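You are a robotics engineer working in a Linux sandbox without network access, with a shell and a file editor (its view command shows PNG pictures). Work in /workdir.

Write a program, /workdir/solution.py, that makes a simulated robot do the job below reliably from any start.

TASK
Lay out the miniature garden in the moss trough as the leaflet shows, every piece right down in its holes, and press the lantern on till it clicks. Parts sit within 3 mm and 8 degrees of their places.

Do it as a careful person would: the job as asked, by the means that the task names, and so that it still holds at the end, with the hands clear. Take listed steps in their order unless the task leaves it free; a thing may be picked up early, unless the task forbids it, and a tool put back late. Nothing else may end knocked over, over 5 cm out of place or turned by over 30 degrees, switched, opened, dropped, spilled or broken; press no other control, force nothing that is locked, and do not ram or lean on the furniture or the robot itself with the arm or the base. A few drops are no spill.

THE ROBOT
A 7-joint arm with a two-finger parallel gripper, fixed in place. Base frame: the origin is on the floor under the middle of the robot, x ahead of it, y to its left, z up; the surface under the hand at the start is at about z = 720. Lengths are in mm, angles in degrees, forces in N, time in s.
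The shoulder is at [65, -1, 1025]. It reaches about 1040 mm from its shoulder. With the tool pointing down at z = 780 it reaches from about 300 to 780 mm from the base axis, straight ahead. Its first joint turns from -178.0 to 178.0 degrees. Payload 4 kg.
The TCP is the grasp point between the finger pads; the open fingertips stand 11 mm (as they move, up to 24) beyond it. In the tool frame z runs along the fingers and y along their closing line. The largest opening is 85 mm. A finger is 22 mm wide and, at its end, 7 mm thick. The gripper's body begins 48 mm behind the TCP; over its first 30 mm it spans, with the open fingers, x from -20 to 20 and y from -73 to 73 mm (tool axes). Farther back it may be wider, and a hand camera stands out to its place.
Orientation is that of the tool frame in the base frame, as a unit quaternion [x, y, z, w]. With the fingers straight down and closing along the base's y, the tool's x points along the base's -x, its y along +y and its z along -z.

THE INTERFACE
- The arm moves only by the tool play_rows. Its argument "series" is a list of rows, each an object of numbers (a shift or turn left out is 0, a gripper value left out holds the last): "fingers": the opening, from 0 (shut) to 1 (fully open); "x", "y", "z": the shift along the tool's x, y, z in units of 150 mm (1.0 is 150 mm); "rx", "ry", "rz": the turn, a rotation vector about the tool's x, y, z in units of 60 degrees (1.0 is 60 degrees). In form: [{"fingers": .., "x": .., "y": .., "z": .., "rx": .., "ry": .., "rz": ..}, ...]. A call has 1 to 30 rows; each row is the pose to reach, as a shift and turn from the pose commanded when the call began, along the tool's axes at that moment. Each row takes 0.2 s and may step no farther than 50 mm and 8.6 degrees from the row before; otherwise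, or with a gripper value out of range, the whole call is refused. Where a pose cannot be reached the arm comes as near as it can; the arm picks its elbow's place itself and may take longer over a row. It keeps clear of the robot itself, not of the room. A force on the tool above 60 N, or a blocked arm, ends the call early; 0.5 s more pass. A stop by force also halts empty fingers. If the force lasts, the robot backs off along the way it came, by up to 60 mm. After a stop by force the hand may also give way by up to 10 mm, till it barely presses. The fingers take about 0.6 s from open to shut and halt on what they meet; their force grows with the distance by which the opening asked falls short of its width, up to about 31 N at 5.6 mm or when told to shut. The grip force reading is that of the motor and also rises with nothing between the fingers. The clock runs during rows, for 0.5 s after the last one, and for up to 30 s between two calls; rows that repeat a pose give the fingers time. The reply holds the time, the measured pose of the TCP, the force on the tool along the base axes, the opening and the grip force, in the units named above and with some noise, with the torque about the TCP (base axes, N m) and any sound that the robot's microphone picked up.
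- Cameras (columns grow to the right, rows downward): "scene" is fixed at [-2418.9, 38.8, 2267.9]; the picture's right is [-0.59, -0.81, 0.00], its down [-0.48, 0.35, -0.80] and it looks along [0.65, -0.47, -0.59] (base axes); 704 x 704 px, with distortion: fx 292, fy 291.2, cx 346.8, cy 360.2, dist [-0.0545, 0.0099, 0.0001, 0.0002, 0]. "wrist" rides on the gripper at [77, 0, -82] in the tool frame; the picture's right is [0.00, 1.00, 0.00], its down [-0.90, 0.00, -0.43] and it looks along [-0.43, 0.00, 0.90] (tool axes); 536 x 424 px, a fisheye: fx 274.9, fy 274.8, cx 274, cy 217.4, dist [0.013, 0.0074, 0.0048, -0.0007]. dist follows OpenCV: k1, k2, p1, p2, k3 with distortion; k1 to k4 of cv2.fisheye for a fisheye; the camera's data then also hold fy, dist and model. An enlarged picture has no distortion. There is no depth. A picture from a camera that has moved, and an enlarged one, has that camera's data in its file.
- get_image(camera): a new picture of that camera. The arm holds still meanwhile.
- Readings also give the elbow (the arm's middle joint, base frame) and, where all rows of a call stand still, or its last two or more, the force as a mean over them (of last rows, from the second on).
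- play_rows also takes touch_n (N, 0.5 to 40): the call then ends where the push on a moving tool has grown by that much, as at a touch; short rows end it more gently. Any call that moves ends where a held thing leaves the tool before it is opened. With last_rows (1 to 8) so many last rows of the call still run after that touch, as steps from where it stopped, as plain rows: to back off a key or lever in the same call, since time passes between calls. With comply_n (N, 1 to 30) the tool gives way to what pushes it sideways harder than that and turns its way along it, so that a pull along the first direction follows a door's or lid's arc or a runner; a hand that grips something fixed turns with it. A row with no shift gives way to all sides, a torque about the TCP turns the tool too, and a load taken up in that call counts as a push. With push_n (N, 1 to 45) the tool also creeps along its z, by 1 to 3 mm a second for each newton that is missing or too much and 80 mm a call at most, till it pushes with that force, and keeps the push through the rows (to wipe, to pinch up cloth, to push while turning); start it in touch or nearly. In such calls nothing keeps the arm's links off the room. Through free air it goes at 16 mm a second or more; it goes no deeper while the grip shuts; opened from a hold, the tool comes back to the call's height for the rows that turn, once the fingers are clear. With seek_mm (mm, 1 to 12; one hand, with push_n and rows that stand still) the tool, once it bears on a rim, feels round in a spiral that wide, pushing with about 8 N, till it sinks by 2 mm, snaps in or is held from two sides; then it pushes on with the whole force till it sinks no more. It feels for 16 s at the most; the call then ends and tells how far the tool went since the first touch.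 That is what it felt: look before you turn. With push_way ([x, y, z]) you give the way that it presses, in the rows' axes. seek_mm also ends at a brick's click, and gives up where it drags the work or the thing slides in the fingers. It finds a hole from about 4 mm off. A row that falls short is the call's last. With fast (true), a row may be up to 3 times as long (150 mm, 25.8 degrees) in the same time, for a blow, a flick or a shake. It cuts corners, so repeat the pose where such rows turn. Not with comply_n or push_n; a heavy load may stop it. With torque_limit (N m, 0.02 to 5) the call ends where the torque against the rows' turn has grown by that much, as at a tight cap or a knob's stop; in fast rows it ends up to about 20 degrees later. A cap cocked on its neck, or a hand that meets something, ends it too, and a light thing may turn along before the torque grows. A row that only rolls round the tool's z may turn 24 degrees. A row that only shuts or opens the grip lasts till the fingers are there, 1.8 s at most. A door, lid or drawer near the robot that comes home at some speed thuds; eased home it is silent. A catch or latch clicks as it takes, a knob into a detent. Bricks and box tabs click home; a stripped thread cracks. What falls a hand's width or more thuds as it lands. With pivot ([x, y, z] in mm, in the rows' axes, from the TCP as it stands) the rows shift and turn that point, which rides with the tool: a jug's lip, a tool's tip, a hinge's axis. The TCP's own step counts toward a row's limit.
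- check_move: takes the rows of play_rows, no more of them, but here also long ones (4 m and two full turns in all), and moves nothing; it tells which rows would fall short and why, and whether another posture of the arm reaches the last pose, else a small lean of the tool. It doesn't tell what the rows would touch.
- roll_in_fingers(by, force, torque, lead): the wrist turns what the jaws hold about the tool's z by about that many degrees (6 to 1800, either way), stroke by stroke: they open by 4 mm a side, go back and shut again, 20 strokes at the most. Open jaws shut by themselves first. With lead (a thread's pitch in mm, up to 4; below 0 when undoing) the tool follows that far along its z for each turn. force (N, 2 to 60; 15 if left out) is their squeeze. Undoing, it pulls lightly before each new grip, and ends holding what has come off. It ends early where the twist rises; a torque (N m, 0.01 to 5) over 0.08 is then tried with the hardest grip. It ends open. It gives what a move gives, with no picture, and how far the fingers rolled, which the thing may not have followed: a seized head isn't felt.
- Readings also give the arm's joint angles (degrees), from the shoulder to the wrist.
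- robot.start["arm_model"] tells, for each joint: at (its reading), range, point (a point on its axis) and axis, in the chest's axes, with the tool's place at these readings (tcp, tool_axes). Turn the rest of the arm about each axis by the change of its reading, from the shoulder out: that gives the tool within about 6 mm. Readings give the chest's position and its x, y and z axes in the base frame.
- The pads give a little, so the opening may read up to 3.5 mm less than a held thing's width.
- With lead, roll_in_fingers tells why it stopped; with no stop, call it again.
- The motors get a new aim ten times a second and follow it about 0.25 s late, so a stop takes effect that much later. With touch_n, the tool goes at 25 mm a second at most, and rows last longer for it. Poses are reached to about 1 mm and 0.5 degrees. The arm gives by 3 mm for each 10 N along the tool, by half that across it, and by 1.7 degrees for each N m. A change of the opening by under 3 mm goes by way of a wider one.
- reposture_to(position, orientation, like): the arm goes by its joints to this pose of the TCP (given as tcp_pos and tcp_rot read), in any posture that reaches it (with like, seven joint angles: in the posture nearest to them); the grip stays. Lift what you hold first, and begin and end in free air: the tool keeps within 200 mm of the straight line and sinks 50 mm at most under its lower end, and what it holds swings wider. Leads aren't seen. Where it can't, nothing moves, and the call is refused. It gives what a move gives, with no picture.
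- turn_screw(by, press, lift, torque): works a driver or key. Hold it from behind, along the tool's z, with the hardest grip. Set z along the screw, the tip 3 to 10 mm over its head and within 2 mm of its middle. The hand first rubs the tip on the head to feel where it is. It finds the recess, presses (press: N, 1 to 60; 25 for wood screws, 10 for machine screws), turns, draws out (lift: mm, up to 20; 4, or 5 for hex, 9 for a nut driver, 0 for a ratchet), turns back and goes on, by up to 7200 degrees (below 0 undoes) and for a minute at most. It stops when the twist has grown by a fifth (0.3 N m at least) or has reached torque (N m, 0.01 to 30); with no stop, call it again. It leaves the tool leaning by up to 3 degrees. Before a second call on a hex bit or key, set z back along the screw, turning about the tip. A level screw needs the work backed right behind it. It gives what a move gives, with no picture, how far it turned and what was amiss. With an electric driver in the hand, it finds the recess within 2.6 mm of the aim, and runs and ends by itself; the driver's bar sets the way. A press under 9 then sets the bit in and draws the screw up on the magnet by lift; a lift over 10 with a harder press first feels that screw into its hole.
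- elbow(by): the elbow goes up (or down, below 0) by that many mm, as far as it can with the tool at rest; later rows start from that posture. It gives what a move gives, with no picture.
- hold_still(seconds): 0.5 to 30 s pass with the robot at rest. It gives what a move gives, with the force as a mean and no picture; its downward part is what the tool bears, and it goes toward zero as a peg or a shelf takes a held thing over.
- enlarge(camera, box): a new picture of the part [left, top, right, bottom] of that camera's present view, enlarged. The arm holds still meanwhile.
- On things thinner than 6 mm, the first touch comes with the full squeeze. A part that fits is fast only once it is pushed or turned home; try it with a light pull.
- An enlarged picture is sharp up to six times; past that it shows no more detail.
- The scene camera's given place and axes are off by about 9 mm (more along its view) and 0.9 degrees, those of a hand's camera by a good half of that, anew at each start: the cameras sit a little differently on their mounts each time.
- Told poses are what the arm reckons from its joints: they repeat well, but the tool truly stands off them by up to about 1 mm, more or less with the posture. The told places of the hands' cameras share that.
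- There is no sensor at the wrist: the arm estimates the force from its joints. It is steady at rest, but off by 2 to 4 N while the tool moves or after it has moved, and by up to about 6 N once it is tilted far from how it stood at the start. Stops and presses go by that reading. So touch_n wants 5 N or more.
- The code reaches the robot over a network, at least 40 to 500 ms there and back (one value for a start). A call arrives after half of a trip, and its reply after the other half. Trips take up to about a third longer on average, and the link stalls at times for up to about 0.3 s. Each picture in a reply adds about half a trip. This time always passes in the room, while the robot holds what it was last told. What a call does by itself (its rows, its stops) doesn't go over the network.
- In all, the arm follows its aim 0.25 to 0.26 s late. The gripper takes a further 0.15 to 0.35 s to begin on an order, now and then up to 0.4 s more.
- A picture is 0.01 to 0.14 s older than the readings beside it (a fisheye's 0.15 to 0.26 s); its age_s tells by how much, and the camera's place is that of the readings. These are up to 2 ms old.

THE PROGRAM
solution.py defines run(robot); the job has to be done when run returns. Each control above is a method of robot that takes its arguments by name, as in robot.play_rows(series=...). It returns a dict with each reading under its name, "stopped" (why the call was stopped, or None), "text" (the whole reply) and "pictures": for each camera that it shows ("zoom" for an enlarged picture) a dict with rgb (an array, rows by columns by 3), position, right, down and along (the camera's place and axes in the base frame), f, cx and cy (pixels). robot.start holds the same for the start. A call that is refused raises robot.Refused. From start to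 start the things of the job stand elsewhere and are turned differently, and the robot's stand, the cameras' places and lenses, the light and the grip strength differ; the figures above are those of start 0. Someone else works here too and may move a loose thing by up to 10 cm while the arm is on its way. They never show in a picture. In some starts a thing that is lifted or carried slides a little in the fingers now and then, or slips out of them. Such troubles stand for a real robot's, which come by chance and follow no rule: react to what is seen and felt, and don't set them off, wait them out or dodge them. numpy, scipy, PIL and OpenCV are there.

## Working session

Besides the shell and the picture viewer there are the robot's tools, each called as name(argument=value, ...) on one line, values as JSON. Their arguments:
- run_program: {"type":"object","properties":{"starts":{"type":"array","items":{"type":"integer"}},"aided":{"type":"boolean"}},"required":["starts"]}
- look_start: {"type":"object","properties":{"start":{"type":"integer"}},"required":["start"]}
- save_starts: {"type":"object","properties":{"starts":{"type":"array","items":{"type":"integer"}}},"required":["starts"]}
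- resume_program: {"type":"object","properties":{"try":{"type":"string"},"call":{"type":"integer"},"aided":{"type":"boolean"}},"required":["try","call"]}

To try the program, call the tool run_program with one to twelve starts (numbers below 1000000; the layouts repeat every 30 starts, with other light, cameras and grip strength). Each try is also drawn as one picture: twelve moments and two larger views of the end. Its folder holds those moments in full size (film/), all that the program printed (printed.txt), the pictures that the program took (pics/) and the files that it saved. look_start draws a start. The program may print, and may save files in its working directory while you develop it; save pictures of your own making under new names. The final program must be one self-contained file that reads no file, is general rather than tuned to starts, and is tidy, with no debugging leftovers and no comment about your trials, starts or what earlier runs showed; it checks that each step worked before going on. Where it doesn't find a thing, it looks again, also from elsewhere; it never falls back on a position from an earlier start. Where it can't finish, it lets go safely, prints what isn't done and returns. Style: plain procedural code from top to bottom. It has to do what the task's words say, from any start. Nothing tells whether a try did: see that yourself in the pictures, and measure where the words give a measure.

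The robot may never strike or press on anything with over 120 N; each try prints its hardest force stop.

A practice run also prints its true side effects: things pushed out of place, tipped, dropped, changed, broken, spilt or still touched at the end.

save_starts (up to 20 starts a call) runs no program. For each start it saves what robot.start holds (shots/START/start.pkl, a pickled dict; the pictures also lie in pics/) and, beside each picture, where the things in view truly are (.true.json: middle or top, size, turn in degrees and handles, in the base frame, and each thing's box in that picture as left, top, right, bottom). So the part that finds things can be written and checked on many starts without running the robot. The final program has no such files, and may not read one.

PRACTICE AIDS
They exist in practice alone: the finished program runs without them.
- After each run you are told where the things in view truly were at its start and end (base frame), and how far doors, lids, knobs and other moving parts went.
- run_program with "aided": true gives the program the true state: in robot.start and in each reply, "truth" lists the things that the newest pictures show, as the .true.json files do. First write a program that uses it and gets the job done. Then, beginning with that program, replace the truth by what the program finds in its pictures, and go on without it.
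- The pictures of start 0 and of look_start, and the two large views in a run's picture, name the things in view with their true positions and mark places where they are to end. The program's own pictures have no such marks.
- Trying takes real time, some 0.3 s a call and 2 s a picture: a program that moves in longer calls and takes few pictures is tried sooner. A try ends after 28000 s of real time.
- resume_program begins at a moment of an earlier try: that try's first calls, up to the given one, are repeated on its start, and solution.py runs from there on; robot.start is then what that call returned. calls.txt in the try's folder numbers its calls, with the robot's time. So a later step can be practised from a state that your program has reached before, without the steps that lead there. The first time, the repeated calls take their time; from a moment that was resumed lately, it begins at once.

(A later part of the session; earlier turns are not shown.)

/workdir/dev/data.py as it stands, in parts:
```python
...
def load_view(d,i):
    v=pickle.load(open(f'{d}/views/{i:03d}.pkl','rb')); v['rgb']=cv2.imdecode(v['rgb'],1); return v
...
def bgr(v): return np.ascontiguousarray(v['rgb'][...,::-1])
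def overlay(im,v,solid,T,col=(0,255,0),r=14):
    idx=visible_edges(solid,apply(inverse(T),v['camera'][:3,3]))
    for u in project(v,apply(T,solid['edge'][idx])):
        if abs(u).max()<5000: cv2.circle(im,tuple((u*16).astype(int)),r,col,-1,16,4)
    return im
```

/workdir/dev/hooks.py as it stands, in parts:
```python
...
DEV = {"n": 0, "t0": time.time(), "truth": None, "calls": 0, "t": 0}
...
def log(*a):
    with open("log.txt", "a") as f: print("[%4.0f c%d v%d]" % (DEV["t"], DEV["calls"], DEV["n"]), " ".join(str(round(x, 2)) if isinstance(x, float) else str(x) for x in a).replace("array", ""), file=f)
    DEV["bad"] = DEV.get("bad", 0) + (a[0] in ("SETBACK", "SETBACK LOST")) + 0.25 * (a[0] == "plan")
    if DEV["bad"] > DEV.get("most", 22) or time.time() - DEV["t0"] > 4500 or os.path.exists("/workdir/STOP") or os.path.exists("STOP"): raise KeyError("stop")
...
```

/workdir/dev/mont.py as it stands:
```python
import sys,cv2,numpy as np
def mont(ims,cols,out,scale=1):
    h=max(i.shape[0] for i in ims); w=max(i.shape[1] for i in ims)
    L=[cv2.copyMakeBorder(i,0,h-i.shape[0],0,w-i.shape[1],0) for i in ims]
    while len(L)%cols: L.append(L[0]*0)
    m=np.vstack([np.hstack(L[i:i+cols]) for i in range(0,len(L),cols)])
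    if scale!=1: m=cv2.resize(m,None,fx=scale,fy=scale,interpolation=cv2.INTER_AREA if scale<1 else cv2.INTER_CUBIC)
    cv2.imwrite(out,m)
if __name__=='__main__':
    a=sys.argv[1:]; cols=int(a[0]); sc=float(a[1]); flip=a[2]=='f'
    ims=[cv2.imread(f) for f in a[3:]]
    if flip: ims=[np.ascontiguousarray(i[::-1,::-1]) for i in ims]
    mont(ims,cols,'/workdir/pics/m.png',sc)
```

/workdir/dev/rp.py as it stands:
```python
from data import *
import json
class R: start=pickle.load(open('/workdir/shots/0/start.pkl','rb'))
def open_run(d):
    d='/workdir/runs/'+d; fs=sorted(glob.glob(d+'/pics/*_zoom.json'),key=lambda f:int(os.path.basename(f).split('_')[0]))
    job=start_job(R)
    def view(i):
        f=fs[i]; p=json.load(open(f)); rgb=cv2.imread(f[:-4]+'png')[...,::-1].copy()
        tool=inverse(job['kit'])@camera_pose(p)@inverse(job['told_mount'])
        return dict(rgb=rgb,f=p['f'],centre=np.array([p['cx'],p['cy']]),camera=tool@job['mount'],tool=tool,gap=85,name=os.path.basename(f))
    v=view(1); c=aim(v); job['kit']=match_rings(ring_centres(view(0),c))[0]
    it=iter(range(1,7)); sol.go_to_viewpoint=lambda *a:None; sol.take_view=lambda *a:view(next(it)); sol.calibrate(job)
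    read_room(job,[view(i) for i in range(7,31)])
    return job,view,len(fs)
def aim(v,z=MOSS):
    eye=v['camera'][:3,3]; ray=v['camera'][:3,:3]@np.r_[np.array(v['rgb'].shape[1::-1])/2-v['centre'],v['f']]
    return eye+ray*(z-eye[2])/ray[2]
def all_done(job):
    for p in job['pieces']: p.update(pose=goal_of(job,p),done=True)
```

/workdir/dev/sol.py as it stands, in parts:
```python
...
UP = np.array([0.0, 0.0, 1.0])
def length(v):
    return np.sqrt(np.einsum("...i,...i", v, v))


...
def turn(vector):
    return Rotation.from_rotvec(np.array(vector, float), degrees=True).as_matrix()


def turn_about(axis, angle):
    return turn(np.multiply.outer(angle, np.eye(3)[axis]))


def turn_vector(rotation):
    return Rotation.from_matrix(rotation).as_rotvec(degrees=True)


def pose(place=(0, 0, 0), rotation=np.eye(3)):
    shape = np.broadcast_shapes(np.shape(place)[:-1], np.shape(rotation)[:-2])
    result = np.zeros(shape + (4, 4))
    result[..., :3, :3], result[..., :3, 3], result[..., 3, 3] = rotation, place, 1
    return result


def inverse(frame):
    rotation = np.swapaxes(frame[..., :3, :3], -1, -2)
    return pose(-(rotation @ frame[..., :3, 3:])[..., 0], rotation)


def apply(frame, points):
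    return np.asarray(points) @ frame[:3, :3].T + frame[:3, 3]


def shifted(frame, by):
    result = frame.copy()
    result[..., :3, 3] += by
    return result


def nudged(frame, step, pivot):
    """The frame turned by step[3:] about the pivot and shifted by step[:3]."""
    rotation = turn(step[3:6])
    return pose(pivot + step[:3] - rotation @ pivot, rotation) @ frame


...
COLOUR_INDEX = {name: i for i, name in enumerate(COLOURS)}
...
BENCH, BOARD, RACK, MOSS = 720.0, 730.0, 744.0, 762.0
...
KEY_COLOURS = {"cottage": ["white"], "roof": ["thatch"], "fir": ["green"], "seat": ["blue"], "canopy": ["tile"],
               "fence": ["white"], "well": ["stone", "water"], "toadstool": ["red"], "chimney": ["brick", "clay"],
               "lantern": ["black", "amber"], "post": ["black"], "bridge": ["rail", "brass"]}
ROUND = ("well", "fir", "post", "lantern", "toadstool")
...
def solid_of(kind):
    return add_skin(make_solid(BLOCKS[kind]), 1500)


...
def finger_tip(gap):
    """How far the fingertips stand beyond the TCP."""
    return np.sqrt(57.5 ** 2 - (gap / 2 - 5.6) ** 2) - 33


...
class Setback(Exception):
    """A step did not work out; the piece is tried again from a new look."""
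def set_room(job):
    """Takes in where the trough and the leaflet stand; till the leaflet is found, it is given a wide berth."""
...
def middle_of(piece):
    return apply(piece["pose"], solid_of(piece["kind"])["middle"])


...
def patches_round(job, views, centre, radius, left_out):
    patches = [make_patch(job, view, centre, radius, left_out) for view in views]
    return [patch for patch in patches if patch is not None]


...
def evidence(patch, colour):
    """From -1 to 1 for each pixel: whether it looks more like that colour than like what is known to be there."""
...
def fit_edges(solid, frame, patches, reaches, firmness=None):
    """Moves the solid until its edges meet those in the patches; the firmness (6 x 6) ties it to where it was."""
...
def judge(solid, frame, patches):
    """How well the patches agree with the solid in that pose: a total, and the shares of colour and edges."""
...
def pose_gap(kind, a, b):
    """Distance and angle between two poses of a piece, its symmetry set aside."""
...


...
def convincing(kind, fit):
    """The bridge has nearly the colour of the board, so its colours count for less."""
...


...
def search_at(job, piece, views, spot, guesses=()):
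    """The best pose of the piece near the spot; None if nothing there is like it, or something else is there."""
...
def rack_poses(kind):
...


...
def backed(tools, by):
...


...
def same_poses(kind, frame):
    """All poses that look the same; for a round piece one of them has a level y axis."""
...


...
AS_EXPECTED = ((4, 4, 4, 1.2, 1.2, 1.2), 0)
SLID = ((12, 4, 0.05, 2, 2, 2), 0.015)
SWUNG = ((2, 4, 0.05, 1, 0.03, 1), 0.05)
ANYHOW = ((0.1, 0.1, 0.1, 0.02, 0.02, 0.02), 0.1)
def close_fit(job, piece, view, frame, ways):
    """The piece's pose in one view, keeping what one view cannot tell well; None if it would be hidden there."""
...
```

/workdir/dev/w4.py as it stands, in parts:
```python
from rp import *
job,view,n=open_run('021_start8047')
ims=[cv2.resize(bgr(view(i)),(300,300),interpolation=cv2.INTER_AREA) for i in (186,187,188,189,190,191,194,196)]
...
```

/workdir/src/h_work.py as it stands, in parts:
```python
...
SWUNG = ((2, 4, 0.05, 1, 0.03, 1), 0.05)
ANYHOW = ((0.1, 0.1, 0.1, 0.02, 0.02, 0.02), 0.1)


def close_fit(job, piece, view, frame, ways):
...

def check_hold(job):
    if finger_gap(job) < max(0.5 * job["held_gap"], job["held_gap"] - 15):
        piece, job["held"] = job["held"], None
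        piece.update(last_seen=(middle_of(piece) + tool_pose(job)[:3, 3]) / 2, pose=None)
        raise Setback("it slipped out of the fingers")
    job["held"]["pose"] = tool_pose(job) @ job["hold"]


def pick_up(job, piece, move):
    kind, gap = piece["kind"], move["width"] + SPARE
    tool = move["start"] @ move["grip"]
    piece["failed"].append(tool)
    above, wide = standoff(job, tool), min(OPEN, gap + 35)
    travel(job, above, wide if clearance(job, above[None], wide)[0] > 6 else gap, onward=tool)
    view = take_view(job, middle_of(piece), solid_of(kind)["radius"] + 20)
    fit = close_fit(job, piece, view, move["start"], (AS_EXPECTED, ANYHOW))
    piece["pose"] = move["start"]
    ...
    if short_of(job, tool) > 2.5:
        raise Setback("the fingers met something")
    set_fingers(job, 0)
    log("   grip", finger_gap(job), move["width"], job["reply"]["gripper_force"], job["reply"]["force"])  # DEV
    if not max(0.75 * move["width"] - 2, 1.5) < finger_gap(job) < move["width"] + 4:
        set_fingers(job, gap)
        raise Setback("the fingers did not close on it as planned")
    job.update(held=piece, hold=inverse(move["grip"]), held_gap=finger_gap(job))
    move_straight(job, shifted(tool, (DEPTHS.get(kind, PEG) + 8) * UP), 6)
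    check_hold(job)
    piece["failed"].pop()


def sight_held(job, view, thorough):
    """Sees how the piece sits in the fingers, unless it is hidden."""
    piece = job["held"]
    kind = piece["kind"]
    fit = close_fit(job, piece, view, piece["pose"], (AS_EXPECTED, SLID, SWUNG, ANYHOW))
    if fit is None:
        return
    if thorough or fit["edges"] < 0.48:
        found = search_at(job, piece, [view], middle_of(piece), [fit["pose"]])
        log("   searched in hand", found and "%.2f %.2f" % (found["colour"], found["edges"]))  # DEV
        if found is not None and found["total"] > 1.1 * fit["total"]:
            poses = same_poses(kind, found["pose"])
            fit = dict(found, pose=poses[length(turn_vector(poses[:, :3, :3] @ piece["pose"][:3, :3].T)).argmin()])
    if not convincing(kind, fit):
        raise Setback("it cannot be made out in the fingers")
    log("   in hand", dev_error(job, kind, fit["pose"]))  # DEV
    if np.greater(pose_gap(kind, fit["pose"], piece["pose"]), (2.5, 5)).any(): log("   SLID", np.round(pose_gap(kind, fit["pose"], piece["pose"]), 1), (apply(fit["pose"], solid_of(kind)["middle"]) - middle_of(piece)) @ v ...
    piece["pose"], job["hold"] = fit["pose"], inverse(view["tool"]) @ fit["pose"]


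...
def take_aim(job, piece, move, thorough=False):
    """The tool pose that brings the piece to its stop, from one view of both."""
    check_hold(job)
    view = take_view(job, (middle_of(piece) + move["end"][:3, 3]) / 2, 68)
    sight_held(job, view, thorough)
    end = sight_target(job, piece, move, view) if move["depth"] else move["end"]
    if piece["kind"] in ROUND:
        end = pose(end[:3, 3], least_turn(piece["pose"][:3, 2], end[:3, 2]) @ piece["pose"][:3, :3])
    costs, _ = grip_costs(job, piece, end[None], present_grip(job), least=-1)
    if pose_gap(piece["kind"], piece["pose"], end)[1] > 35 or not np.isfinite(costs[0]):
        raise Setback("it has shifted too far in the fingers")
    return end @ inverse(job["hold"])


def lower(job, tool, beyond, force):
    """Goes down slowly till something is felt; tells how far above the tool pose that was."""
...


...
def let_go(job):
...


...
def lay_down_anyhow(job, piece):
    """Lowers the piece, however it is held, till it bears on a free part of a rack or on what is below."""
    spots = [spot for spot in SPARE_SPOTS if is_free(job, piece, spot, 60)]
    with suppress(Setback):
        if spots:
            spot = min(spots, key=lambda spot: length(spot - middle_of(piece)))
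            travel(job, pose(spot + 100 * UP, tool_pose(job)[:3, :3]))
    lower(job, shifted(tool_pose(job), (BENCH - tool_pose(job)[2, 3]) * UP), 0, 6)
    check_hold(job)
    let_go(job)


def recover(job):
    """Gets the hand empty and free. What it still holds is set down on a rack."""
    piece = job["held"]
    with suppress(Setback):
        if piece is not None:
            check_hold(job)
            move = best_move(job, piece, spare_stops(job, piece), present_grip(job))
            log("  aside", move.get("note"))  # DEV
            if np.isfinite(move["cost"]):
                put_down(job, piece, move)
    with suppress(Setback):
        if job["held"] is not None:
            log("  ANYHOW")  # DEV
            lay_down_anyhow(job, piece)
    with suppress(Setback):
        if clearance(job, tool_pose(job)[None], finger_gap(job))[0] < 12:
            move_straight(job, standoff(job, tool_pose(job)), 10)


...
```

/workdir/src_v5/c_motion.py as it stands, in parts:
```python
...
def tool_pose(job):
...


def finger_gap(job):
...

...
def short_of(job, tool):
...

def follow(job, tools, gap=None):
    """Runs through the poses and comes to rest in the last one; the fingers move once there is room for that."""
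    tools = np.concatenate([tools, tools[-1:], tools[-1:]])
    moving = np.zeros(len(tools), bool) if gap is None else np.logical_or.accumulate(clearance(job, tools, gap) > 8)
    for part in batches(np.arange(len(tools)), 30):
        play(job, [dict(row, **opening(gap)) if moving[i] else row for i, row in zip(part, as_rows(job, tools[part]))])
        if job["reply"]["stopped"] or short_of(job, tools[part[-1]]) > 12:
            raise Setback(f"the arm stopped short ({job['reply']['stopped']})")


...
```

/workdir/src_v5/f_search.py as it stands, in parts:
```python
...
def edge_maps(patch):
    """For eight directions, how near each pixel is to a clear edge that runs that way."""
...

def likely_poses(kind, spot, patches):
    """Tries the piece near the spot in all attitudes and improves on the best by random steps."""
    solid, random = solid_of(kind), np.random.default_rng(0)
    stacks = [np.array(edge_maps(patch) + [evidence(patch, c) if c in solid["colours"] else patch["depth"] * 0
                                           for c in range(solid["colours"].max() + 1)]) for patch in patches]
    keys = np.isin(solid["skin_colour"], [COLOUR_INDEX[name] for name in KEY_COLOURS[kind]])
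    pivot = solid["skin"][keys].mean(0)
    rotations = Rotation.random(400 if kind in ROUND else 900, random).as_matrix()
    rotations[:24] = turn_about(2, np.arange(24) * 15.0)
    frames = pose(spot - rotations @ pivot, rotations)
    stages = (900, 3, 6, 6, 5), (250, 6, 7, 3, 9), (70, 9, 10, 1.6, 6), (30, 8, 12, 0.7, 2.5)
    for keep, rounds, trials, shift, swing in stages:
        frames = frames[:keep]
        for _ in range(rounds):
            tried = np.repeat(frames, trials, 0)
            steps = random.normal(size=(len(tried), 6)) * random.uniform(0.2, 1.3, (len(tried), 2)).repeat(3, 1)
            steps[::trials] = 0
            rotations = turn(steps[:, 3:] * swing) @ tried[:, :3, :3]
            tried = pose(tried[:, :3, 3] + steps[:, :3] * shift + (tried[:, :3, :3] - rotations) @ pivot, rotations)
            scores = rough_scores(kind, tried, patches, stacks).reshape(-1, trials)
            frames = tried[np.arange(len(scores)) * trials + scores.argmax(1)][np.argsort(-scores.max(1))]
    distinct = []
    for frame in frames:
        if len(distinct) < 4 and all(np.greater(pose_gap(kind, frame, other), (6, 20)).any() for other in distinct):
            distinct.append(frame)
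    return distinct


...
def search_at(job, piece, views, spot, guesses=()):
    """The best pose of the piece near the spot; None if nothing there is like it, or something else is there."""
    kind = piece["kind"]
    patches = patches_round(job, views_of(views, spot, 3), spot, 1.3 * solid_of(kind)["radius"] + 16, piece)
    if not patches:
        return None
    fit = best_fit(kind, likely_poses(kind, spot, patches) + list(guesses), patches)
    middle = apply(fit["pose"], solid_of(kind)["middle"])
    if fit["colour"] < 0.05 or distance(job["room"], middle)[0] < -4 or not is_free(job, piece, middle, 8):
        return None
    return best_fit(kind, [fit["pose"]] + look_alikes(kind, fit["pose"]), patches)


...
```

View /workdir/pics/m.png

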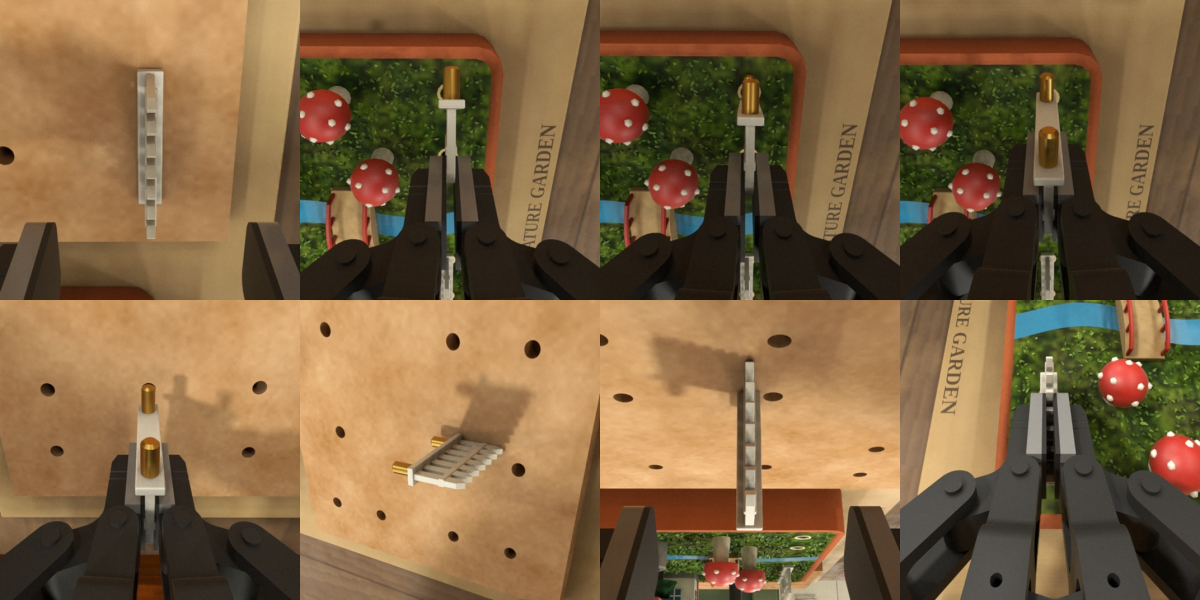

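```bash
cd /workdir/dev; cat > w5.py <<'E'
from rp import *
job,view,n=open_run('021_start8047'); all_done(job)
sol.log=lambda *a:print(*a); sol.dev_error=lambda *a:''
p=job['pieces'][-1]; v=view(186); tool=backed(v['tool'],-55); hold=inverse(tool)@rack_poses('fence')[2]
job['held']=p
for i in (187,188,189):
    v=view(i); v['gap']=3; p['pose']=v['tool']@hold
    f=sol.close_fit(job,p,v,p['pose'],(AS_EXPECTED,SLID,SWUNG,ANYHOW)); print(i,'fit',f['total'],f['area'],convincing('fence',f))
    g=search_at(job,p,[v],middle_of(p),[f['pose']])
    print('  search',g and (g['total'],g['colour'],g['edges'],g['area'],pose_gap('fence',g['pose'],p['pose'])))
    sd=solid_of('fence'); P=patches_round(job,[v],middle_of(p),sd['radius']+18,p); ax=np.kron(np.eye(2),v['tool'][:3,:3])
    for a in range(-120,121,15):
        fr=nudged(p['pose'],np.r_[0,0,0,a*v['tool'][:3,1]],apply(v['tool'],(finger_tip(3)-9)*UP))
        h=judge(sd,fit_edges(sd,fr,P,(6,4,2.5,1.5,1,.7,.7),ax@np.diag(SWUNG[0])@ax.T),P); print('   %d: %.0f %.2f %.2f'%(a,h['total'],h['colour'],h['edges']),end='')
    print()
E
python3 w5.py; cd ../runs; grep -h -B1 "in hand at" 01[5679]*/log.txt | grep close | awk '{for(i=1;i<=NF;i++) if($i=="->") print $(i+1), $(i+2)}' | python3 -c "
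import sys,numpy as np
a=np.loadtxt(sys.stdin); print(len(a)); print(np.percentile(a,[0,1,2,5,10,25,50],axis=0).T.round(2))"; grep -h SLID 01[5679]*/log.txt | sed 's/  */ /g' | cut -c1-90
```

```text
   close 0.55 0.58 0.60 0.58 -> 0.23 0.58 [ 0.   -0.23  0.12] [-0.25  0.01  0.09]
187 fit 369.4844844314686 262.0 True
  search (np.float64(1163.6232694774512), np.float64(0.07289005105012382), np.float64(0.7037885477326998), np.float64(306.0), (np.float64(19.641150249947856), np.float64(117.64257991462655)))
   -120: 96 -0.18 0.66   -105: 194 0.00 0.61   -90: 147 0.14 0.52   -75: 110 0.32 0.42   -60: 181 0.32 0.43   -45: 184 0.30 0.44   -30: 204 0.26 0.45   -15: 361 0.25 0.53   0: 539 0.24 0.62   15: 349 0.17 0.59   30: 400 0.17 0.57   45: 231 0.10 0.53   60: 281 0.01 0.57   75: 4 -0.24 0.35   90: -28 -0.24 0.33   105: 40 -0.07 0.33   120: 40 -0.04 0.33
   close 0.50 0.55 0.56 0.53 -> 0.43 0.55 [-0.02 -0.18 -3.78] [-0.02  0.02 -0.09]
188 fit 436.5887901561681 284.0 True
  search (np.float64(1335.152982094282), np.float64(0.6809613909040179), np.float64(0.8158785599790997), np.float64(385.0), (np.float64(21.961658805035608), np.float64(60.282681998833006)))
   -120: 175 -0.12 0.65   -105: 115 0.08 0.52   -90: 248 0.28 0.61   -75: 124 0.40 0.42   -60: 150 0.38 0.38   -45: 169 0.39 0.39   -30: 217 0.41 0.41   -15: 302 0.44 0.44   0: 370 0.42 0.53   15: 485 0.47 0.58   30: 398 0.47 0.57   45: 592 0.57 0.64   60: 174 0.04 0.50   75: 84 -0.06 0.37   90: 25 -0.05 0.30   105: 108 0.11 0.31   120: 153 0.19 0.34
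   close 0.32 0.28 0.28 0.37 -> 0.20 0.32 [-0.06 -0.07 -0.06] [-0.09  0.11  0.06]
189 fit 151.17524512006685 268.0 False
  search None
   -120: 33 -0.04 0.36   -105: 76 0.11 0.31   -90: 67 0.14 0.29   -75: 90 0.09 0.33   -60: 58 0.28 0.27   -45: 48 0.31 0.24   -30: 85 0.27 0.28   -15: 91 0.20 0.29   0: 90 0.19 0.29   15: 262 0.24 0.37   30: 283 0.31 0.36   45: 194 0.43 0.30   60: 114 0.12 0.36   75: 439 0.40 0.49   90: 635 0.53 0.65   105: 323 0.11 0.59   120: 333 0.17 0.64
648
[[-0.13 -0.03 -0.    0.1   0.28  0.46  0.55]
 [ 0.61  0.64  0.65  0.67  0.69  0.71  0.74]]
[ 395 c264 v72] SLID [3.9 2.9] [-0.5 0.1 3.9] 0.71 0.73
[ 610 c398 v104] SLID [3.2 0.1] [-1.3 0. 2.9] 0.54 0.74
[ 972 c576 v150] SLID [1.4 6.4] [-1.3 -0.6 -0.2] 0.76 0.73
[1261 c672 v168] SLID [2.9 0.2] [ 0.7 -0. 2.8] 0.60 0.68
[ 837 c451 v117] SLID [2.9 0.8] [ 1.1 -0.1 -2.7] 0.52 0.78
[ 887 c522 v132] SLID [2.6 0.2] [ 2.1 -0.1 -1.6] 0.49 0.77
[ 808 c487 v122] SLID [3. 0.6] [ 1.8 -0.3 -2.4] 0.47 0.74
[ 782 c497 v127] SLID [3. 0.1] [ 1. 0.5 -2.7] 0.52 0.79
[1081 c674 v167] SLID [2.7 2.2] [ 1. 0.2 -2.5] 0.55 0.70
[1207 c749 v185] SLID [2.9 0. ] [ 1.2 0.2 -2.7] 0.58 0.72
[1088 c578 v145] SLID [2.8 1. ] [-2.3 -0.7 1.3] 0.35 0.77
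[ 174 c118 v36] SLID [2.9 2.3] [-0.8 0.1 2.8] 0.90 0.66
[ 223 c146 v42] SLID [5.5 0.4] [0.1 0.1 5.5] 0.81 0.74
[ 347 c219 v60] SLID [2.8 1.3] [-2.4 0.2 1.5] 0.54 0.68
[ 785 c471 v122] SLID [2.8 0.1] [ 1.8 -0.3 -2.1] 0.44 0.77
[ 853 c510 v131] SLID [2.8 0.9] [ 1.4 -0. -2.4] 0.08 0.77
[ 979 c582 v149] SLID [4.1 0.3] [ 2.8 -0.2 -3. ] 0.56 0.71
[ 987 c517 v132] SLID [2.7 0.1] [ 1.8 0.3 -2. ] 0.44 0.79
[1010 c595 v151] SLID [3. 0.] [ 1.3 0.2 -2.7] 0.05 0.81
[ 547 c291 v77] SLID [4.9 0.7] [0.1 0.8 4.8] 0.42 0.74
```

```bash
cd /workdir; python3 - <<'E'
p='src/f_search.py'; s=open(p).read()
a=s.index('def likely_poses('); b=s.index('    stages = (900')
s=s[:a]+'''def key_point(kind):
    """The middle of the piece's most telling colours."""
    solid = solid_of(kind)
    return solid["skin"][np.isin(solid["skin_colour"], [COLOUR_INDEX[name] for name in KEY_COLOURS[kind]])].mean(0)


def all_attitudes(kind, spot):
    rotations = Rotation.random(400 if kind in ROUND else 900, np.random.default_rng(0)).as_matrix()
    rotations[:24] = turn_about(2, np.arange(24) * 15.0)
    return pose(spot - rotations @ key_point(kind), rotations)


def likely_poses(kind, frames, patches, freedom):
    """Improves on the best of the poses by random steps, which the freedom (6 x 6) scales in shift and turn."""
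    solid, pivot, random = solid_of(kind), key_point(kind), np.random.default_rng(1)
    stacks = [np.array(edge_maps(patch) + [evidence(patch, c) if c in solid["colours"] else patch["depth"] * 0
                                           for c in range(solid["colours"].max() + 1)]) for patch in patches]
'''+s[b:]
s=s.replace('''            steps[::trials] = 0
''','''            steps = steps @ freedom
            steps[::trials] = 0
''')
s=s.replace('likely_poses(kind, spot, patches) + list(guesses)','likely_poses(kind, all_attitudes(kind, spot), patches, np.eye(6)) + list(guesses)')
open(p,'w').write(s)
p='src/h_work.py'; s=open(p).read()
s=s.replace('''def sight_held(''','''def search_between_pads(job, piece, view):
    """The best pose of the held piece among those that it can slide and swing into."""
    kind, tool, axes = piece["kind"], view["tool"], np.kron(np.eye(2), view["tool"][:3, :3])
    solid, spot = solid_of(kind), middle_of(piece)
    patches = patches_round(job, [view], spot, solid["radius"] + 30, piece)
    steps = job["random"].uniform(-1, 1, (900, 6)) * (20, 0, 20, 0, 150, 0) @ axes.T
    frames = likely_poses(kind, np.array([nudged(piece["pose"], step, spot) for step in steps]), patches,
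                          axes @ np.diag((1, 0, 1, 0, 1, 0)) @ axes.T)
    firmness = axes @ np.diag(BETWEEN_PADS) @ axes.T
    return [judge(solid, fit_edges(solid, frame, patches, (3.5, 2.2, 1.3), firmness), patches) for frame in frames]


def sight_held(''')
s=s.replace('ANYHOW = ((0.1, 0.1, 0.1, 0.02, 0.02, 0.02), 0.1)\n','ANYHOW = ((0.1, 0.1, 0.1, 0.02, 0.02, 0.02), 0.1)\nBETWEEN_PADS = (0.1, 4, 0.1, 1, 0.03, 1)\n')
open(p,'w').write(s)
E
python3 dev/build.py; cd dev; cat > w6.py <<'E'
from rp import *
job,view,n=open_run('021_start8047'); all_done(job)
p=job['pieces'][-1]; v=view(186); tool=backed(v['tool'],-55); hold=inverse(tool)@rack_poses('fence')[2]
job['held']=p; ims=[]
for i in (187,188,189,190):
    v=view(i); v['gap']=3; p['pose']=v['tool']@hold; t=time.time()
    fs=search_between_pads(job,p,v); print(i,'%.1fs'%(time.time()-t))
    for g in fs: print('   %.0f %.2f %.2f %.0f'%(g['total'],g['colour'],g['edges'],g['area']),(apply(g['pose'],solid_of('fence')['middle'])-middle_of(p))@v['tool'][:3,:3],turn_vector(g['pose'][:3,:3]@p['pose'][:3,:3].T)@v['tool'][:3,:3])
    g=max(fs,key=lambda g:g['total']); im=overlay(bgr(v),v,solid_of('fence'),g['pose'],r=6); ims.append(im[80:400,200:340])
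mont(ims,4,'/workdir/pics/m.png',1.5)
E
python3 w6.py
```

```text
187 0.3s
   1488 0.88 0.85 303 [20.15 -0.19  9.43] [-0.63 63.8   0.5 ]
188 0.1s
   735 0.52 0.70 450 [23.2   0.05 -4.26] [-0.72 74.63 -0.07]
   1186 0.80 0.81 306 [14.25 -0.21  3.46] [-0.58 60.26  0.5 ]
189 0.1s
   386 0.21 0.62 504 [  2.71  -0.56 -37.04] [-1.   29.81  0.25]
   695 0.42 0.65 602 [ 12.13  -0.2  -16.89] [-0.   82.9  -0.13]
   418 0.33 0.66 385 [ -2.04  -0.21 -30.8 ] [-0.69 35.32 -0.14]
   449 0.01 0.49 836 [ 17.74  -0.12 -36.83] [-0.56 13.42  0.33]
190 0.1s
   808 0.61 0.67 591 [ 12.02  -0.32 -16.09] [-0.09 83.83  0.02]
   710 0.33 0.57 804 [ 20.37  -0.14 -28.21] [ 0.03 78.72  0.42]
   756 0.61 0.65 530 [  8.99  -0.3  -13.97] [-0.09 82.25  0.11]
   397 0.14 0.43 671 [ 17.98  -0.61 -24.8 ] [ -0.31 -16.74  -0.43]
```

View /workdir/pics/m.png

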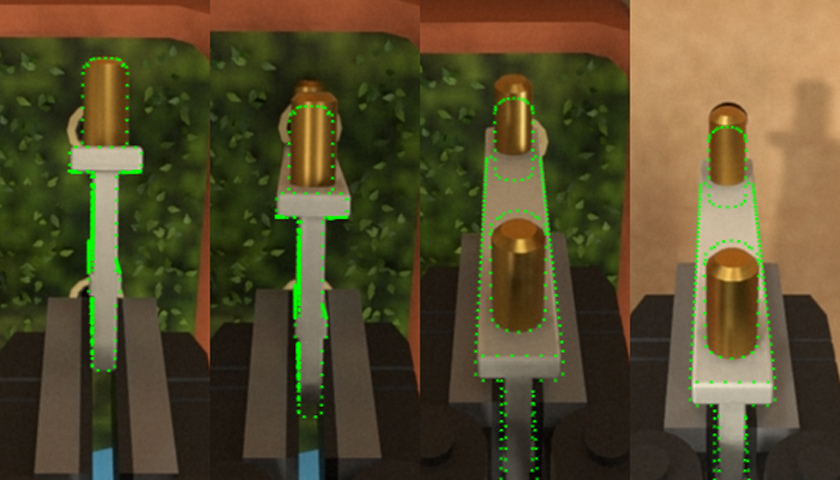

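```bash
cd /workdir/dev; cat > w7.py <<'E'
from data import *
import re
out=[]
for d in sorted(glob.glob('/workdir/runs/01[5679]_*'))[int(sys.argv[1])::2]:
    job=pickle.load(open(sorted(glob.glob(d+'/marks/*.pkl'))[0],'rb')); set_room(job)
    for i in [int(re.search(r' v(\d+)\]',l).group(1)) for l in open(d+'/log.txt') if 'in hand at' in l]:
        v=load_view(d,i); job['pieces']=v['pieces']; p=job['held']=v['held']
        f=sol.close_fit(job,p,v,p['pose'],(AS_EXPECTED,SLID,SWUNG,ANYHOW))
        if f is None: continue
        for g in search_between_pads(job,p,v):
            out.append((os.path.basename(d),i,p['kind'],f['total'],f['colour'],f['edges'],g['total'],g['colour'],g['edges'],*pose_gap(p['kind'],f['pose'],g['pose'])))
pickle.dump(out,open('w7_%s.pkl'%sys.argv[1],'wb'))
E
(python3 w7.py 0 & python3 w7.py 1; wait); python3 - <<'E'
import pickle
o=pickle.load(open('w7_0.pkl','rb'))+pickle.load(open('w7_1.pkl','rb')); print(len(o),len({r[:2] for r in o}))
for r in sorted([r for r in o if r[6]>1.1*r[3] and r[8]>r[5]],key=lambda r:r[5]-r[8])[:24]: print(r[0],r[1],r[2],'%.0f %.2f %.2f -> %.0f %.2f %.2f gap %.1f %.1f'%r[3:])
E
```

```text
1658 648
```

```bash
cd /workdir; python3 - <<'E'
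p='src/h_work.py'; s=open(p).read()
a=s.index('    if thorough or fit["edges"] < 0.48:'); b=s.index('    if not convincing(kind, fit):\n        raise Setback("it cannot be made')
s=s[:a]+'''    rivals = search_between_pads(job, piece, view)
    if thorough or fit["edges"] < 0.55:
        rivals.append(search_at(job, piece, [view], middle_of(piece), [fit["pose"]]))
    for rival in rivals:
        if rival is not None and rival["total"] > 1.1 * fit["total"] and rival["edges"] > fit["edges"] + 0.03:
            log("   RIVAL %.2f %.2f" % (rival["colour"], rival["edges"]))  # DEV
            poses = same_poses(kind, rival["pose"])
            fit = dict(rival, pose=poses[length(turn_vector(poses[:, :3, :3] @ piece["pose"][:3, :3].T)).argmin()])
'''+s[b:]
s=s.replace('"""The best pose of the held piece among those that it can slide and swing into."""','"""The likeliest poses of the held piece among all that it can slide and swing into."""')
open(p,'w').write(s)
E
python3 dev/build.py; cd dev; cat > w8.py <<'E'
from rp import *
job,view,n=open_run('021_start8016')
ims=[cv2.resize(bgr(view(i)),(270,270),interpolation=cv2.INTER_AREA) for i in (43,44,46,49)]
mont(ims,4,'/workdir/pics/m.png')
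E
python3 w8.py; cd ../runs; grep -h -E "SETBACK" 01[3-9]*/log.txt | sed 's/\[.*\] //; s/  */ /g' | cut -c1-110 | sort | uniq -c | sort -rn | head -24; grep -h -iE "left the|leaves|slipp|lost" 01[3-9]*/replies.txt | sed 's/| tcp_pos.*chest axes[^|]*//' | cut -c1-260 | head -5
```

```text
      4 SETBACK toadstool there is no room to grip it
      3 SETBACK seat it is not where it was
      3 SETBACK cottage it is not where it was
      3 SETBACK canopy the fingers met something
      2 SETBACK bridge there is no room to grip it
      2 SETBACK bridge it is not where it was
      1 SETBACK seat the fingers did not close on it as planned
      1 SETBACK seat the arm stopped short (stopped in row 17: the held thing left the tool; the commanded pose is now
      1 SETBACK seat it cannot be made out in the fingers
      1 SETBACK roof it has shifted too far in the fingers
      1 SETBACK lantern it is not where it was
      1 SETBACK cottage it does not go into its holes
      1 SETBACK bridge the arm stopped short (None)
545 play_rows {} 17 t: 894.8 | stopped in row 17: the held thing left the tool; the commanded pose is now the measured one
```

View /workdir/pics/m.png

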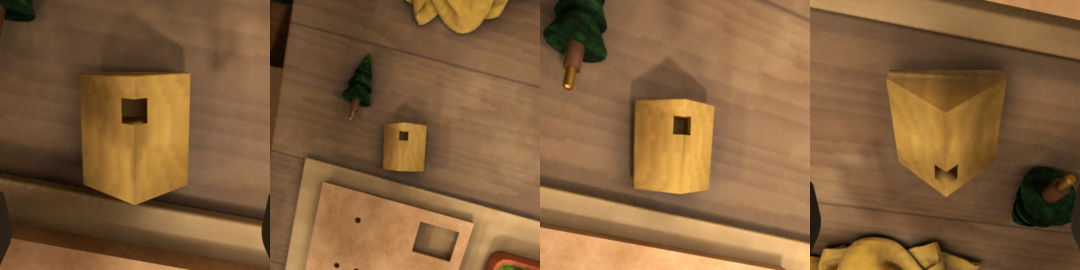

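```bash
cd /workdir/runs; f=$(grep -l "stopped short (None)" 01[3-9]*/log.txt); echo $f; grep -B4 -A4 "stopped short (None)" $f | sed 's/  */ /g' | cut -c1-170; c=$(grep "stopped short (None)" $f | sed 's/.* c\([0-9]*\) .*/\1/'); sed -n "$((c-1)),$((c))p" $(dirname $f)/replies.txt | sed 's/| chest position.*chest axes[^|]*//; s/| ft_torque[^|]*//' | cut -c1-620; sed -n 150,158p 021_start8016/calls.txt | tr '\n' ';'
```

```text
014_start18/log.txt
[ 618 c359 v94] close loose 0.25 0.76 tight 0.25 0.76 (([ 0. , -0.2, 0.2]), ([0.5, 0.6, 0.1])) (([ 0.1, -0.1, 0.1]), ([0.5, 0.4, 0.1]))
[ 618 c359 v94] in hand at [ 24. -8. 784.] tilt 1 err [-0.4 -0.6 -0.9] true tilt 0
[ 618 c359 v94] target [-0.1 -0.2 -0. ] 0.02 0.78 126
[ 622 c361 v94] lower [ 0.3 -0.2 -0.2] [1.8, 0.1, -1.6] False False
[ 624 c363 v94] SETBACK bridge the arm stopped short (None)
[ 631 c370 v96] elbow 33.56 [54.7, 48.0, 43.9, 88.3, 2.4, 50.1, 4.2]
[ 633 c371 v96] now [41.2, 42.9, 19.4, 87.7, 25.1, 53.6, -13.9]
[ 637 c374 v97] inspect bridge True 0.24 0.76 at [ 24. -8. 768.] tilt 1 err [-0.3 0.5 -0.5] true tilt 0
[ 637 c374 v97] PLACED bridge [ 0.1 -0.1 0.4] 0.78
362 play_rows {} 1 t: 622.7 | tcp_pos: [656.3, 51.4, 788.8] | tcp_rot: [0.98, 0.002, -0.198, 0.009] | force: [0.9, 0.2, -2.0] | mean force: [1.37, 0.23, -1.85] | finger_gap: 64.0 | gripper_force: 0.1 | joint angles: [9.3, 76.5, 27.6, 24.1, -25.4, 104.8, 2.0] | elbow: [465.0, 60.1, 1119.9] | joints allow a turn about the tool's z of: [180.0, -180.0] 
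363 play_rows {} 8 t: 624.2 | tcp_pos: [667.6, 51.4, 816.5] | tcp_rot: [0.98, 0.001, -0.198, 0.009] | force: [0.2, 1.2, -0.3] | finger_gap: 64.0 | gripper_force: 0.0 | joint angles: [5.7, 81.0, 26.8, 6.7, -26.5, 115.9, -2.6] | elbow: [474.3, 36.0, 1087.9] | out of reach, approached as far as the arm can: row 4 (row 4: joint 6 at its end (1 is at the shoulder); short by 6.0 mm and 0.0 degrees) | joints allow a turn about the tool's z of: [170.0, -170.0] 
150 246.0 s play_rows;151 249.4 s play_rows;152 251.3 s play_rows;153 253.5 s play_rows;154 253.8 s check_move;155 257.9 s play_rows;156 258.1 s check_move;157 260.3 s play_rows;158 260.5 s enlarge;
```

```bash
cd /workdir; cat > solution.py <<'E'
def run(robot):
    print(robot.start["stopped"], "|", robot.start["text"].replace("\n", " | "))
E
```

```text
(no output)
```

resume_program(try="021_start8016", call=155)

```text
start 8016: the program ran to its end; ended at 258 s after 0 calls; force stops 0; side effects: none; picture: runs/022_start8016/film.png
truly, at the start (base frame, mm): model cottage middle [288.0, 350.0, 752.0], turned -112.0 degrees; stone well middle [872.0, 94.0, 741.0], turned -101.0 degrees; well canopy middle [656.0, 8.0, 738.0], turned -121.0 degrees; arched bridge middle [766.0, 33.0, 748.0], turned -127.0 degrees; model fir tree middle [454.0, 782.0, 734.0], turned 139.0 degrees; garden seat middle [178.0, 474.0, 732.0], turned 12.0 degrees; model lamp post middle [147.0, 559.0, 750.0], turned -174.0 degrees; picket fence middle [733.0, 104.0, 752.0], turned -45.0 degrees; picket fence middle [694.0, 65.0, 752.0], turned -45.0 degrees; picket fence middle [625.0, 134.0, 752.0], turned -45.0 degrees; spotted toadstool middle [499.0, 195.0, 752.0], turned 39.0 degrees; spotted toadstool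 middle [540.0, 73.0, 742.0], turned -115.0 degrees; thatched roof middle [462.0, 687.0, 739.0], turned 56.0 degrees; brick chimney middle [320.0, 447.0, 751.0], turned -45.0 degrees; post lantern middle [358.0, 475.0, 758.0], turned 70.0 degrees; moss trough middle [532.0, 355.0, 746.0], turned -45.0 degrees
truly, at the end (base frame, mm): model cottage middle [501.0, 451.0, 775.0], turned -45.0 degrees; stone well middle [872.0, 94.0, 741.0], turned -101.0 degrees; well canopy middle [656.0, 8.0, 738.0], turned -121.0 degrees; arched bridge middle [766.0, 33.0, 748.0], turned -127.0 degrees; model fir tree middle [454.0, 782.0, 734.0], turned 139.0 degrees; garden seat middle [178.0, 474.0, 732.0], turned 12.0 degrees; model lamp post middle [147.0, 559.0, 750.0], turned -174.0 degrees; picket fence middle [733.0, 104.0, 752.0], turned -45.0 degrees; picket fence middle [694.0, 65.0, 752.0], turned -45.0 degrees; picket fence middle [625.0, 134.0, 752.0], turned -45.0 degrees; spotted toadstool middle [499.0, 195.0, 752.0], turned 39.0 degrees; spotted toadstool middle [540.0, 73.0, 742.0], turned -117.0 degrees; thatched roof middle [464.0, 691.0, 739.0], turned 57.0 degrees; brick chimney middle [320.0, 447.0, 751.0], turned -45.0 degrees; post lantern middle [358.0, 475.0, 758.0], turned 70.0 degrees; moss trough middle [532.0, 355.0, 746.0], turned -45.0 degrees
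truly, parts that move: kitchen scale tare button slides from 0 (shut) to 2 (open) mm: -0 at the start, -0 to -0 on the way, -0 at the end
None | t: 257.9 | tcp_pos: [497.9, 570.4, 946.7] | tcp_rot: [0.858, 0.456, 0.033, -0.232] | force: [0.0, 1.6, -0.5] | mean force: [0.15, 0.84, 0.06] | ft_torque: [-0.14, 0.16, 0.22] | finger_gap: 85.1 | gripper_force: 0.1 | joint angles: [43.4, 54.5, 4.3, 44.0, -30.0, 73.2, 21.6] | elbow: [312.8, 231.6, 1268.0] | joints allow a turn about the tool's z of: [200.0, -170.0] | chest position: [0.2, 0.0, 1024.8] | chest axes: [[1.0, 0.0, 0.0], [0.0, 1.0, 0.0], [0.0, 0.0, 1.0]]
```

```bash
cd /workdir; cp dev/final_v2.py solution.py
```

```text
(no output)
```

```bash
cd /workdir; cat > solution.py <<'E'
def run(robot):
    print(robot.start["stopped"], "|", robot.start["text"].replace("\n", " | "))
E
```

```text
(no output)
```

resume_program(try="021_start8016", call=153)

```text
start 8016: the program ran to its end; ended at 254 s after 0 calls; force stops 0; side effects: mg roof is still touched; picture: runs/023_start8016/film.png
truly, at the start (base frame, mm): model cottage middle [288.0, 350.0, 752.0], turned -112.0 degrees; stone well middle [872.0, 94.0, 741.0], turned -101.0 degrees; well canopy middle [656.0, 8.0, 738.0], turned -121.0 degrees; arched bridge middle [766.0, 33.0, 748.0], turned -127.0 degrees; model fir tree middle [454.0, 782.0, 734.0], turned 139.0 degrees; garden seat middle [178.0, 474.0, 732.0], turned 12.0 degrees; model lamp post middle [147.0, 559.0, 750.0], turned -174.0 degrees; picket fence middle [733.0, 104.0, 752.0], turned -45.0 degrees; picket fence middle [694.0, 65.0, 752.0], turned -45.0 degrees; picket fence middle [625.0, 134.0, 752.0], turned -45.0 degrees; spotted toadstool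 middle [499.0, 195.0, 752.0], turned 39.0 degrees; spotted toadstool middle [540.0, 73.0, 742.0], turned -115.0 degrees; thatched roof middle [462.0, 687.0, 739.0], turned 56.0 degrees; brick chimney middle [320.0, 447.0, 751.0], turned -45.0 degrees; post lantern middle [358.0, 475.0, 758.0], turned 70.0 degrees; moss trough middle [532.0, 355.0, 746.0], turned -45.0 degrees
truly, at the end (base frame, mm): model cottage middle [501.0, 451.0, 775.0], turned -45.0 degrees; stone well middle [872.0, 94.0, 741.0], turned -101.0 degrees; well canopy middle [656.0, 8.0, 738.0], turned -121.0 degrees; arched bridge middle [766.0, 33.0, 748.0], turned -127.0 degrees; model fir tree middle [454.0, 782.0, 734.0], turned 139.0 degrees; picket fence middle [733.0, 104.0, 752.0], turned -45.0 degrees; picket fence middle [694.0, 65.0, 752.0], turned -45.0 degrees; picket fence middle [625.0, 134.0, 752.0], turned -45.0 degrees; spotted toadstool middle [499.0, 195.0, 752.0], turned 39.0 degrees; spotted toadstool middle [540.0, 73.0, 742.0], turned -117.0 degrees; thatched roof middle [464.0, 691.0, 739.0], turned 57.0 degrees; brick chimney middle [320.0, 447.0, 751.0], turned -45.0 degrees; post lantern middle [358.0, 475.0, 758.0], turned 70.0 degrees; yellow t-shirt middle [658.0, 841.0, 752.0], its own corners (two of the hem, then the upper outer ends) [[605.0, 782.0, 721.0], [650.0, 839.0, 721.0], [763.0, 806.0, 721.0], [565.0, 857.0, 721.0]], the middle of its top edge [733.0, 884.0, 725.0], 20% lying open; moss trough middle [532.0, 355.0, 746.0], turned -45.0 degrees; miniature garden board middle [532.0, 355.0, 732.0], turned -45.0 degrees
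truly, parts that move: kitchen scale tare button slides from 0 (shut) to 2 (open) mm: -0 at the start, -0 to -0 on the way, -0 at the end
None | t: 253.5 | tcp_pos: [462.1, 688.3, 783.6] | tcp_rot: [0.872, 0.469, 0.124, -0.067] | force: [0.1, 1.1, 15.9] | mean force: [0.06, 0.76, 9.45] | ft_torque: [-0.17, 0.03, -0.08] | finger_gap: 0.0 | gripper_force: 34.4 | joint angles: [64.1, 73.7, 19.8, 28.5, -20.0, 63.2, 2.1] | elbow: [241.8, 360.6, 1141.0] | joints allow a turn about the tool's z of: [180.0, -180.0] | chest position: [-0.1, -0.4, 1024.8] | chest axes: [[1.0, 0.0, 0.0003], [0.0, 1.0, 0.0004], [-0.0003, -0.0004, 1.0]]
```

```bash
cd /workdir; cp dev/final_v2.py solution.py
```

```text
(no output)
```

```bash
cd /workdir; python3 - <<'E'
p='src/h_work.py'; s=open(p).read()
a=s.index('def check_hold(job):'); b=s.index('def pick_up(')
s=s[:a]+s[b:]
def sub(s,x,y):
    assert s.count(x)==1,x
    return s.replace(x,y)
s=sub(s,'''* UP), 6)
    check_hold(job)
    piece["failed"].pop()''','''* UP), 6)
    piece["failed"].pop()''')
s=sub(s,'''from one view of both."""
    check_hold(job)
''','''from one view of both."""
''')
s=sub(s,'''    lower(job, shifted(tool_pose(job), (BENCH - tool_pose(job)[2, 3]) * UP), 0, 6)
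    check_hold(job)
    let_go(job)
''','''    if job["held"] is not None:
        lower(job, shifted(tool_pose(job), (BENCH - tool_pose(job)[2, 3]) * UP), 0, 6)
        check_hold(job)
        let_go(job)
''')
open(p,'w').write(s)
p='src/c_motion.py'; s=open(p).read()
s=sub(s,'''def follow(job, tools, gap=None):''','''def check_hold(job):
    """Makes sure that the held piece, if any, is still in the fingers, and notes where it is now."""
    piece = job["held"]
    if piece is None:
        return
    if finger_gap(job) < max(0.5 * job["held_gap"], job["held_gap"] - 15):
        job["held"] = None
        piece.update(last_seen=tool_pose(job)[:3, 3], pose=None)
        raise Setback("it slipped out of the fingers")
    piece["pose"] = tool_pose(job) @ job["hold"]


def follow(job, tools, gap=None):''')
s=sub(s,'''        if job["reply"]["stopped"] or short_of(job, tools[part[-1]]) > 12:''','''        check_hold(job)
        if job["reply"]["stopped"] or short_of(job, tools[part[-1]]) > 12:''')
s=sub(s,'''raise Setback(f"the arm stopped short ({job['reply']['stopped']})")''','''raise Setback(job["reply"]["stopped"] or "the arm did not get there")''')
open(p,'w').write(s)
E
grep -n "check_hold\|\"held\"\]" src/*.py; python3 dev/build.py dev; python3 -m py_compile solution.py
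```

```text
src/c_motion.py:87:    held = job["held"]
src/c_motion.py:217:def check_hold(job):
src/c_motion.py:219:    piece = job["held"]
src/c_motion.py:223:        job["held"] = None
src/c_motion.py:235:        check_hold(job)
src/g_planning.py:204:    if job["held"] is piece:
src/h_work.py:78:    piece = job["held"]
src/h_work.py:171:    job["held"] = None
src/h_work.py:204:    if job["held"] is not None:
src/h_work.py:206:        check_hold(job)
src/h_work.py:212:    piece = job["held"]
src/h_work.py:215:            check_hold(job)
src/h_work.py:221:        if job["held"] is not None:
```

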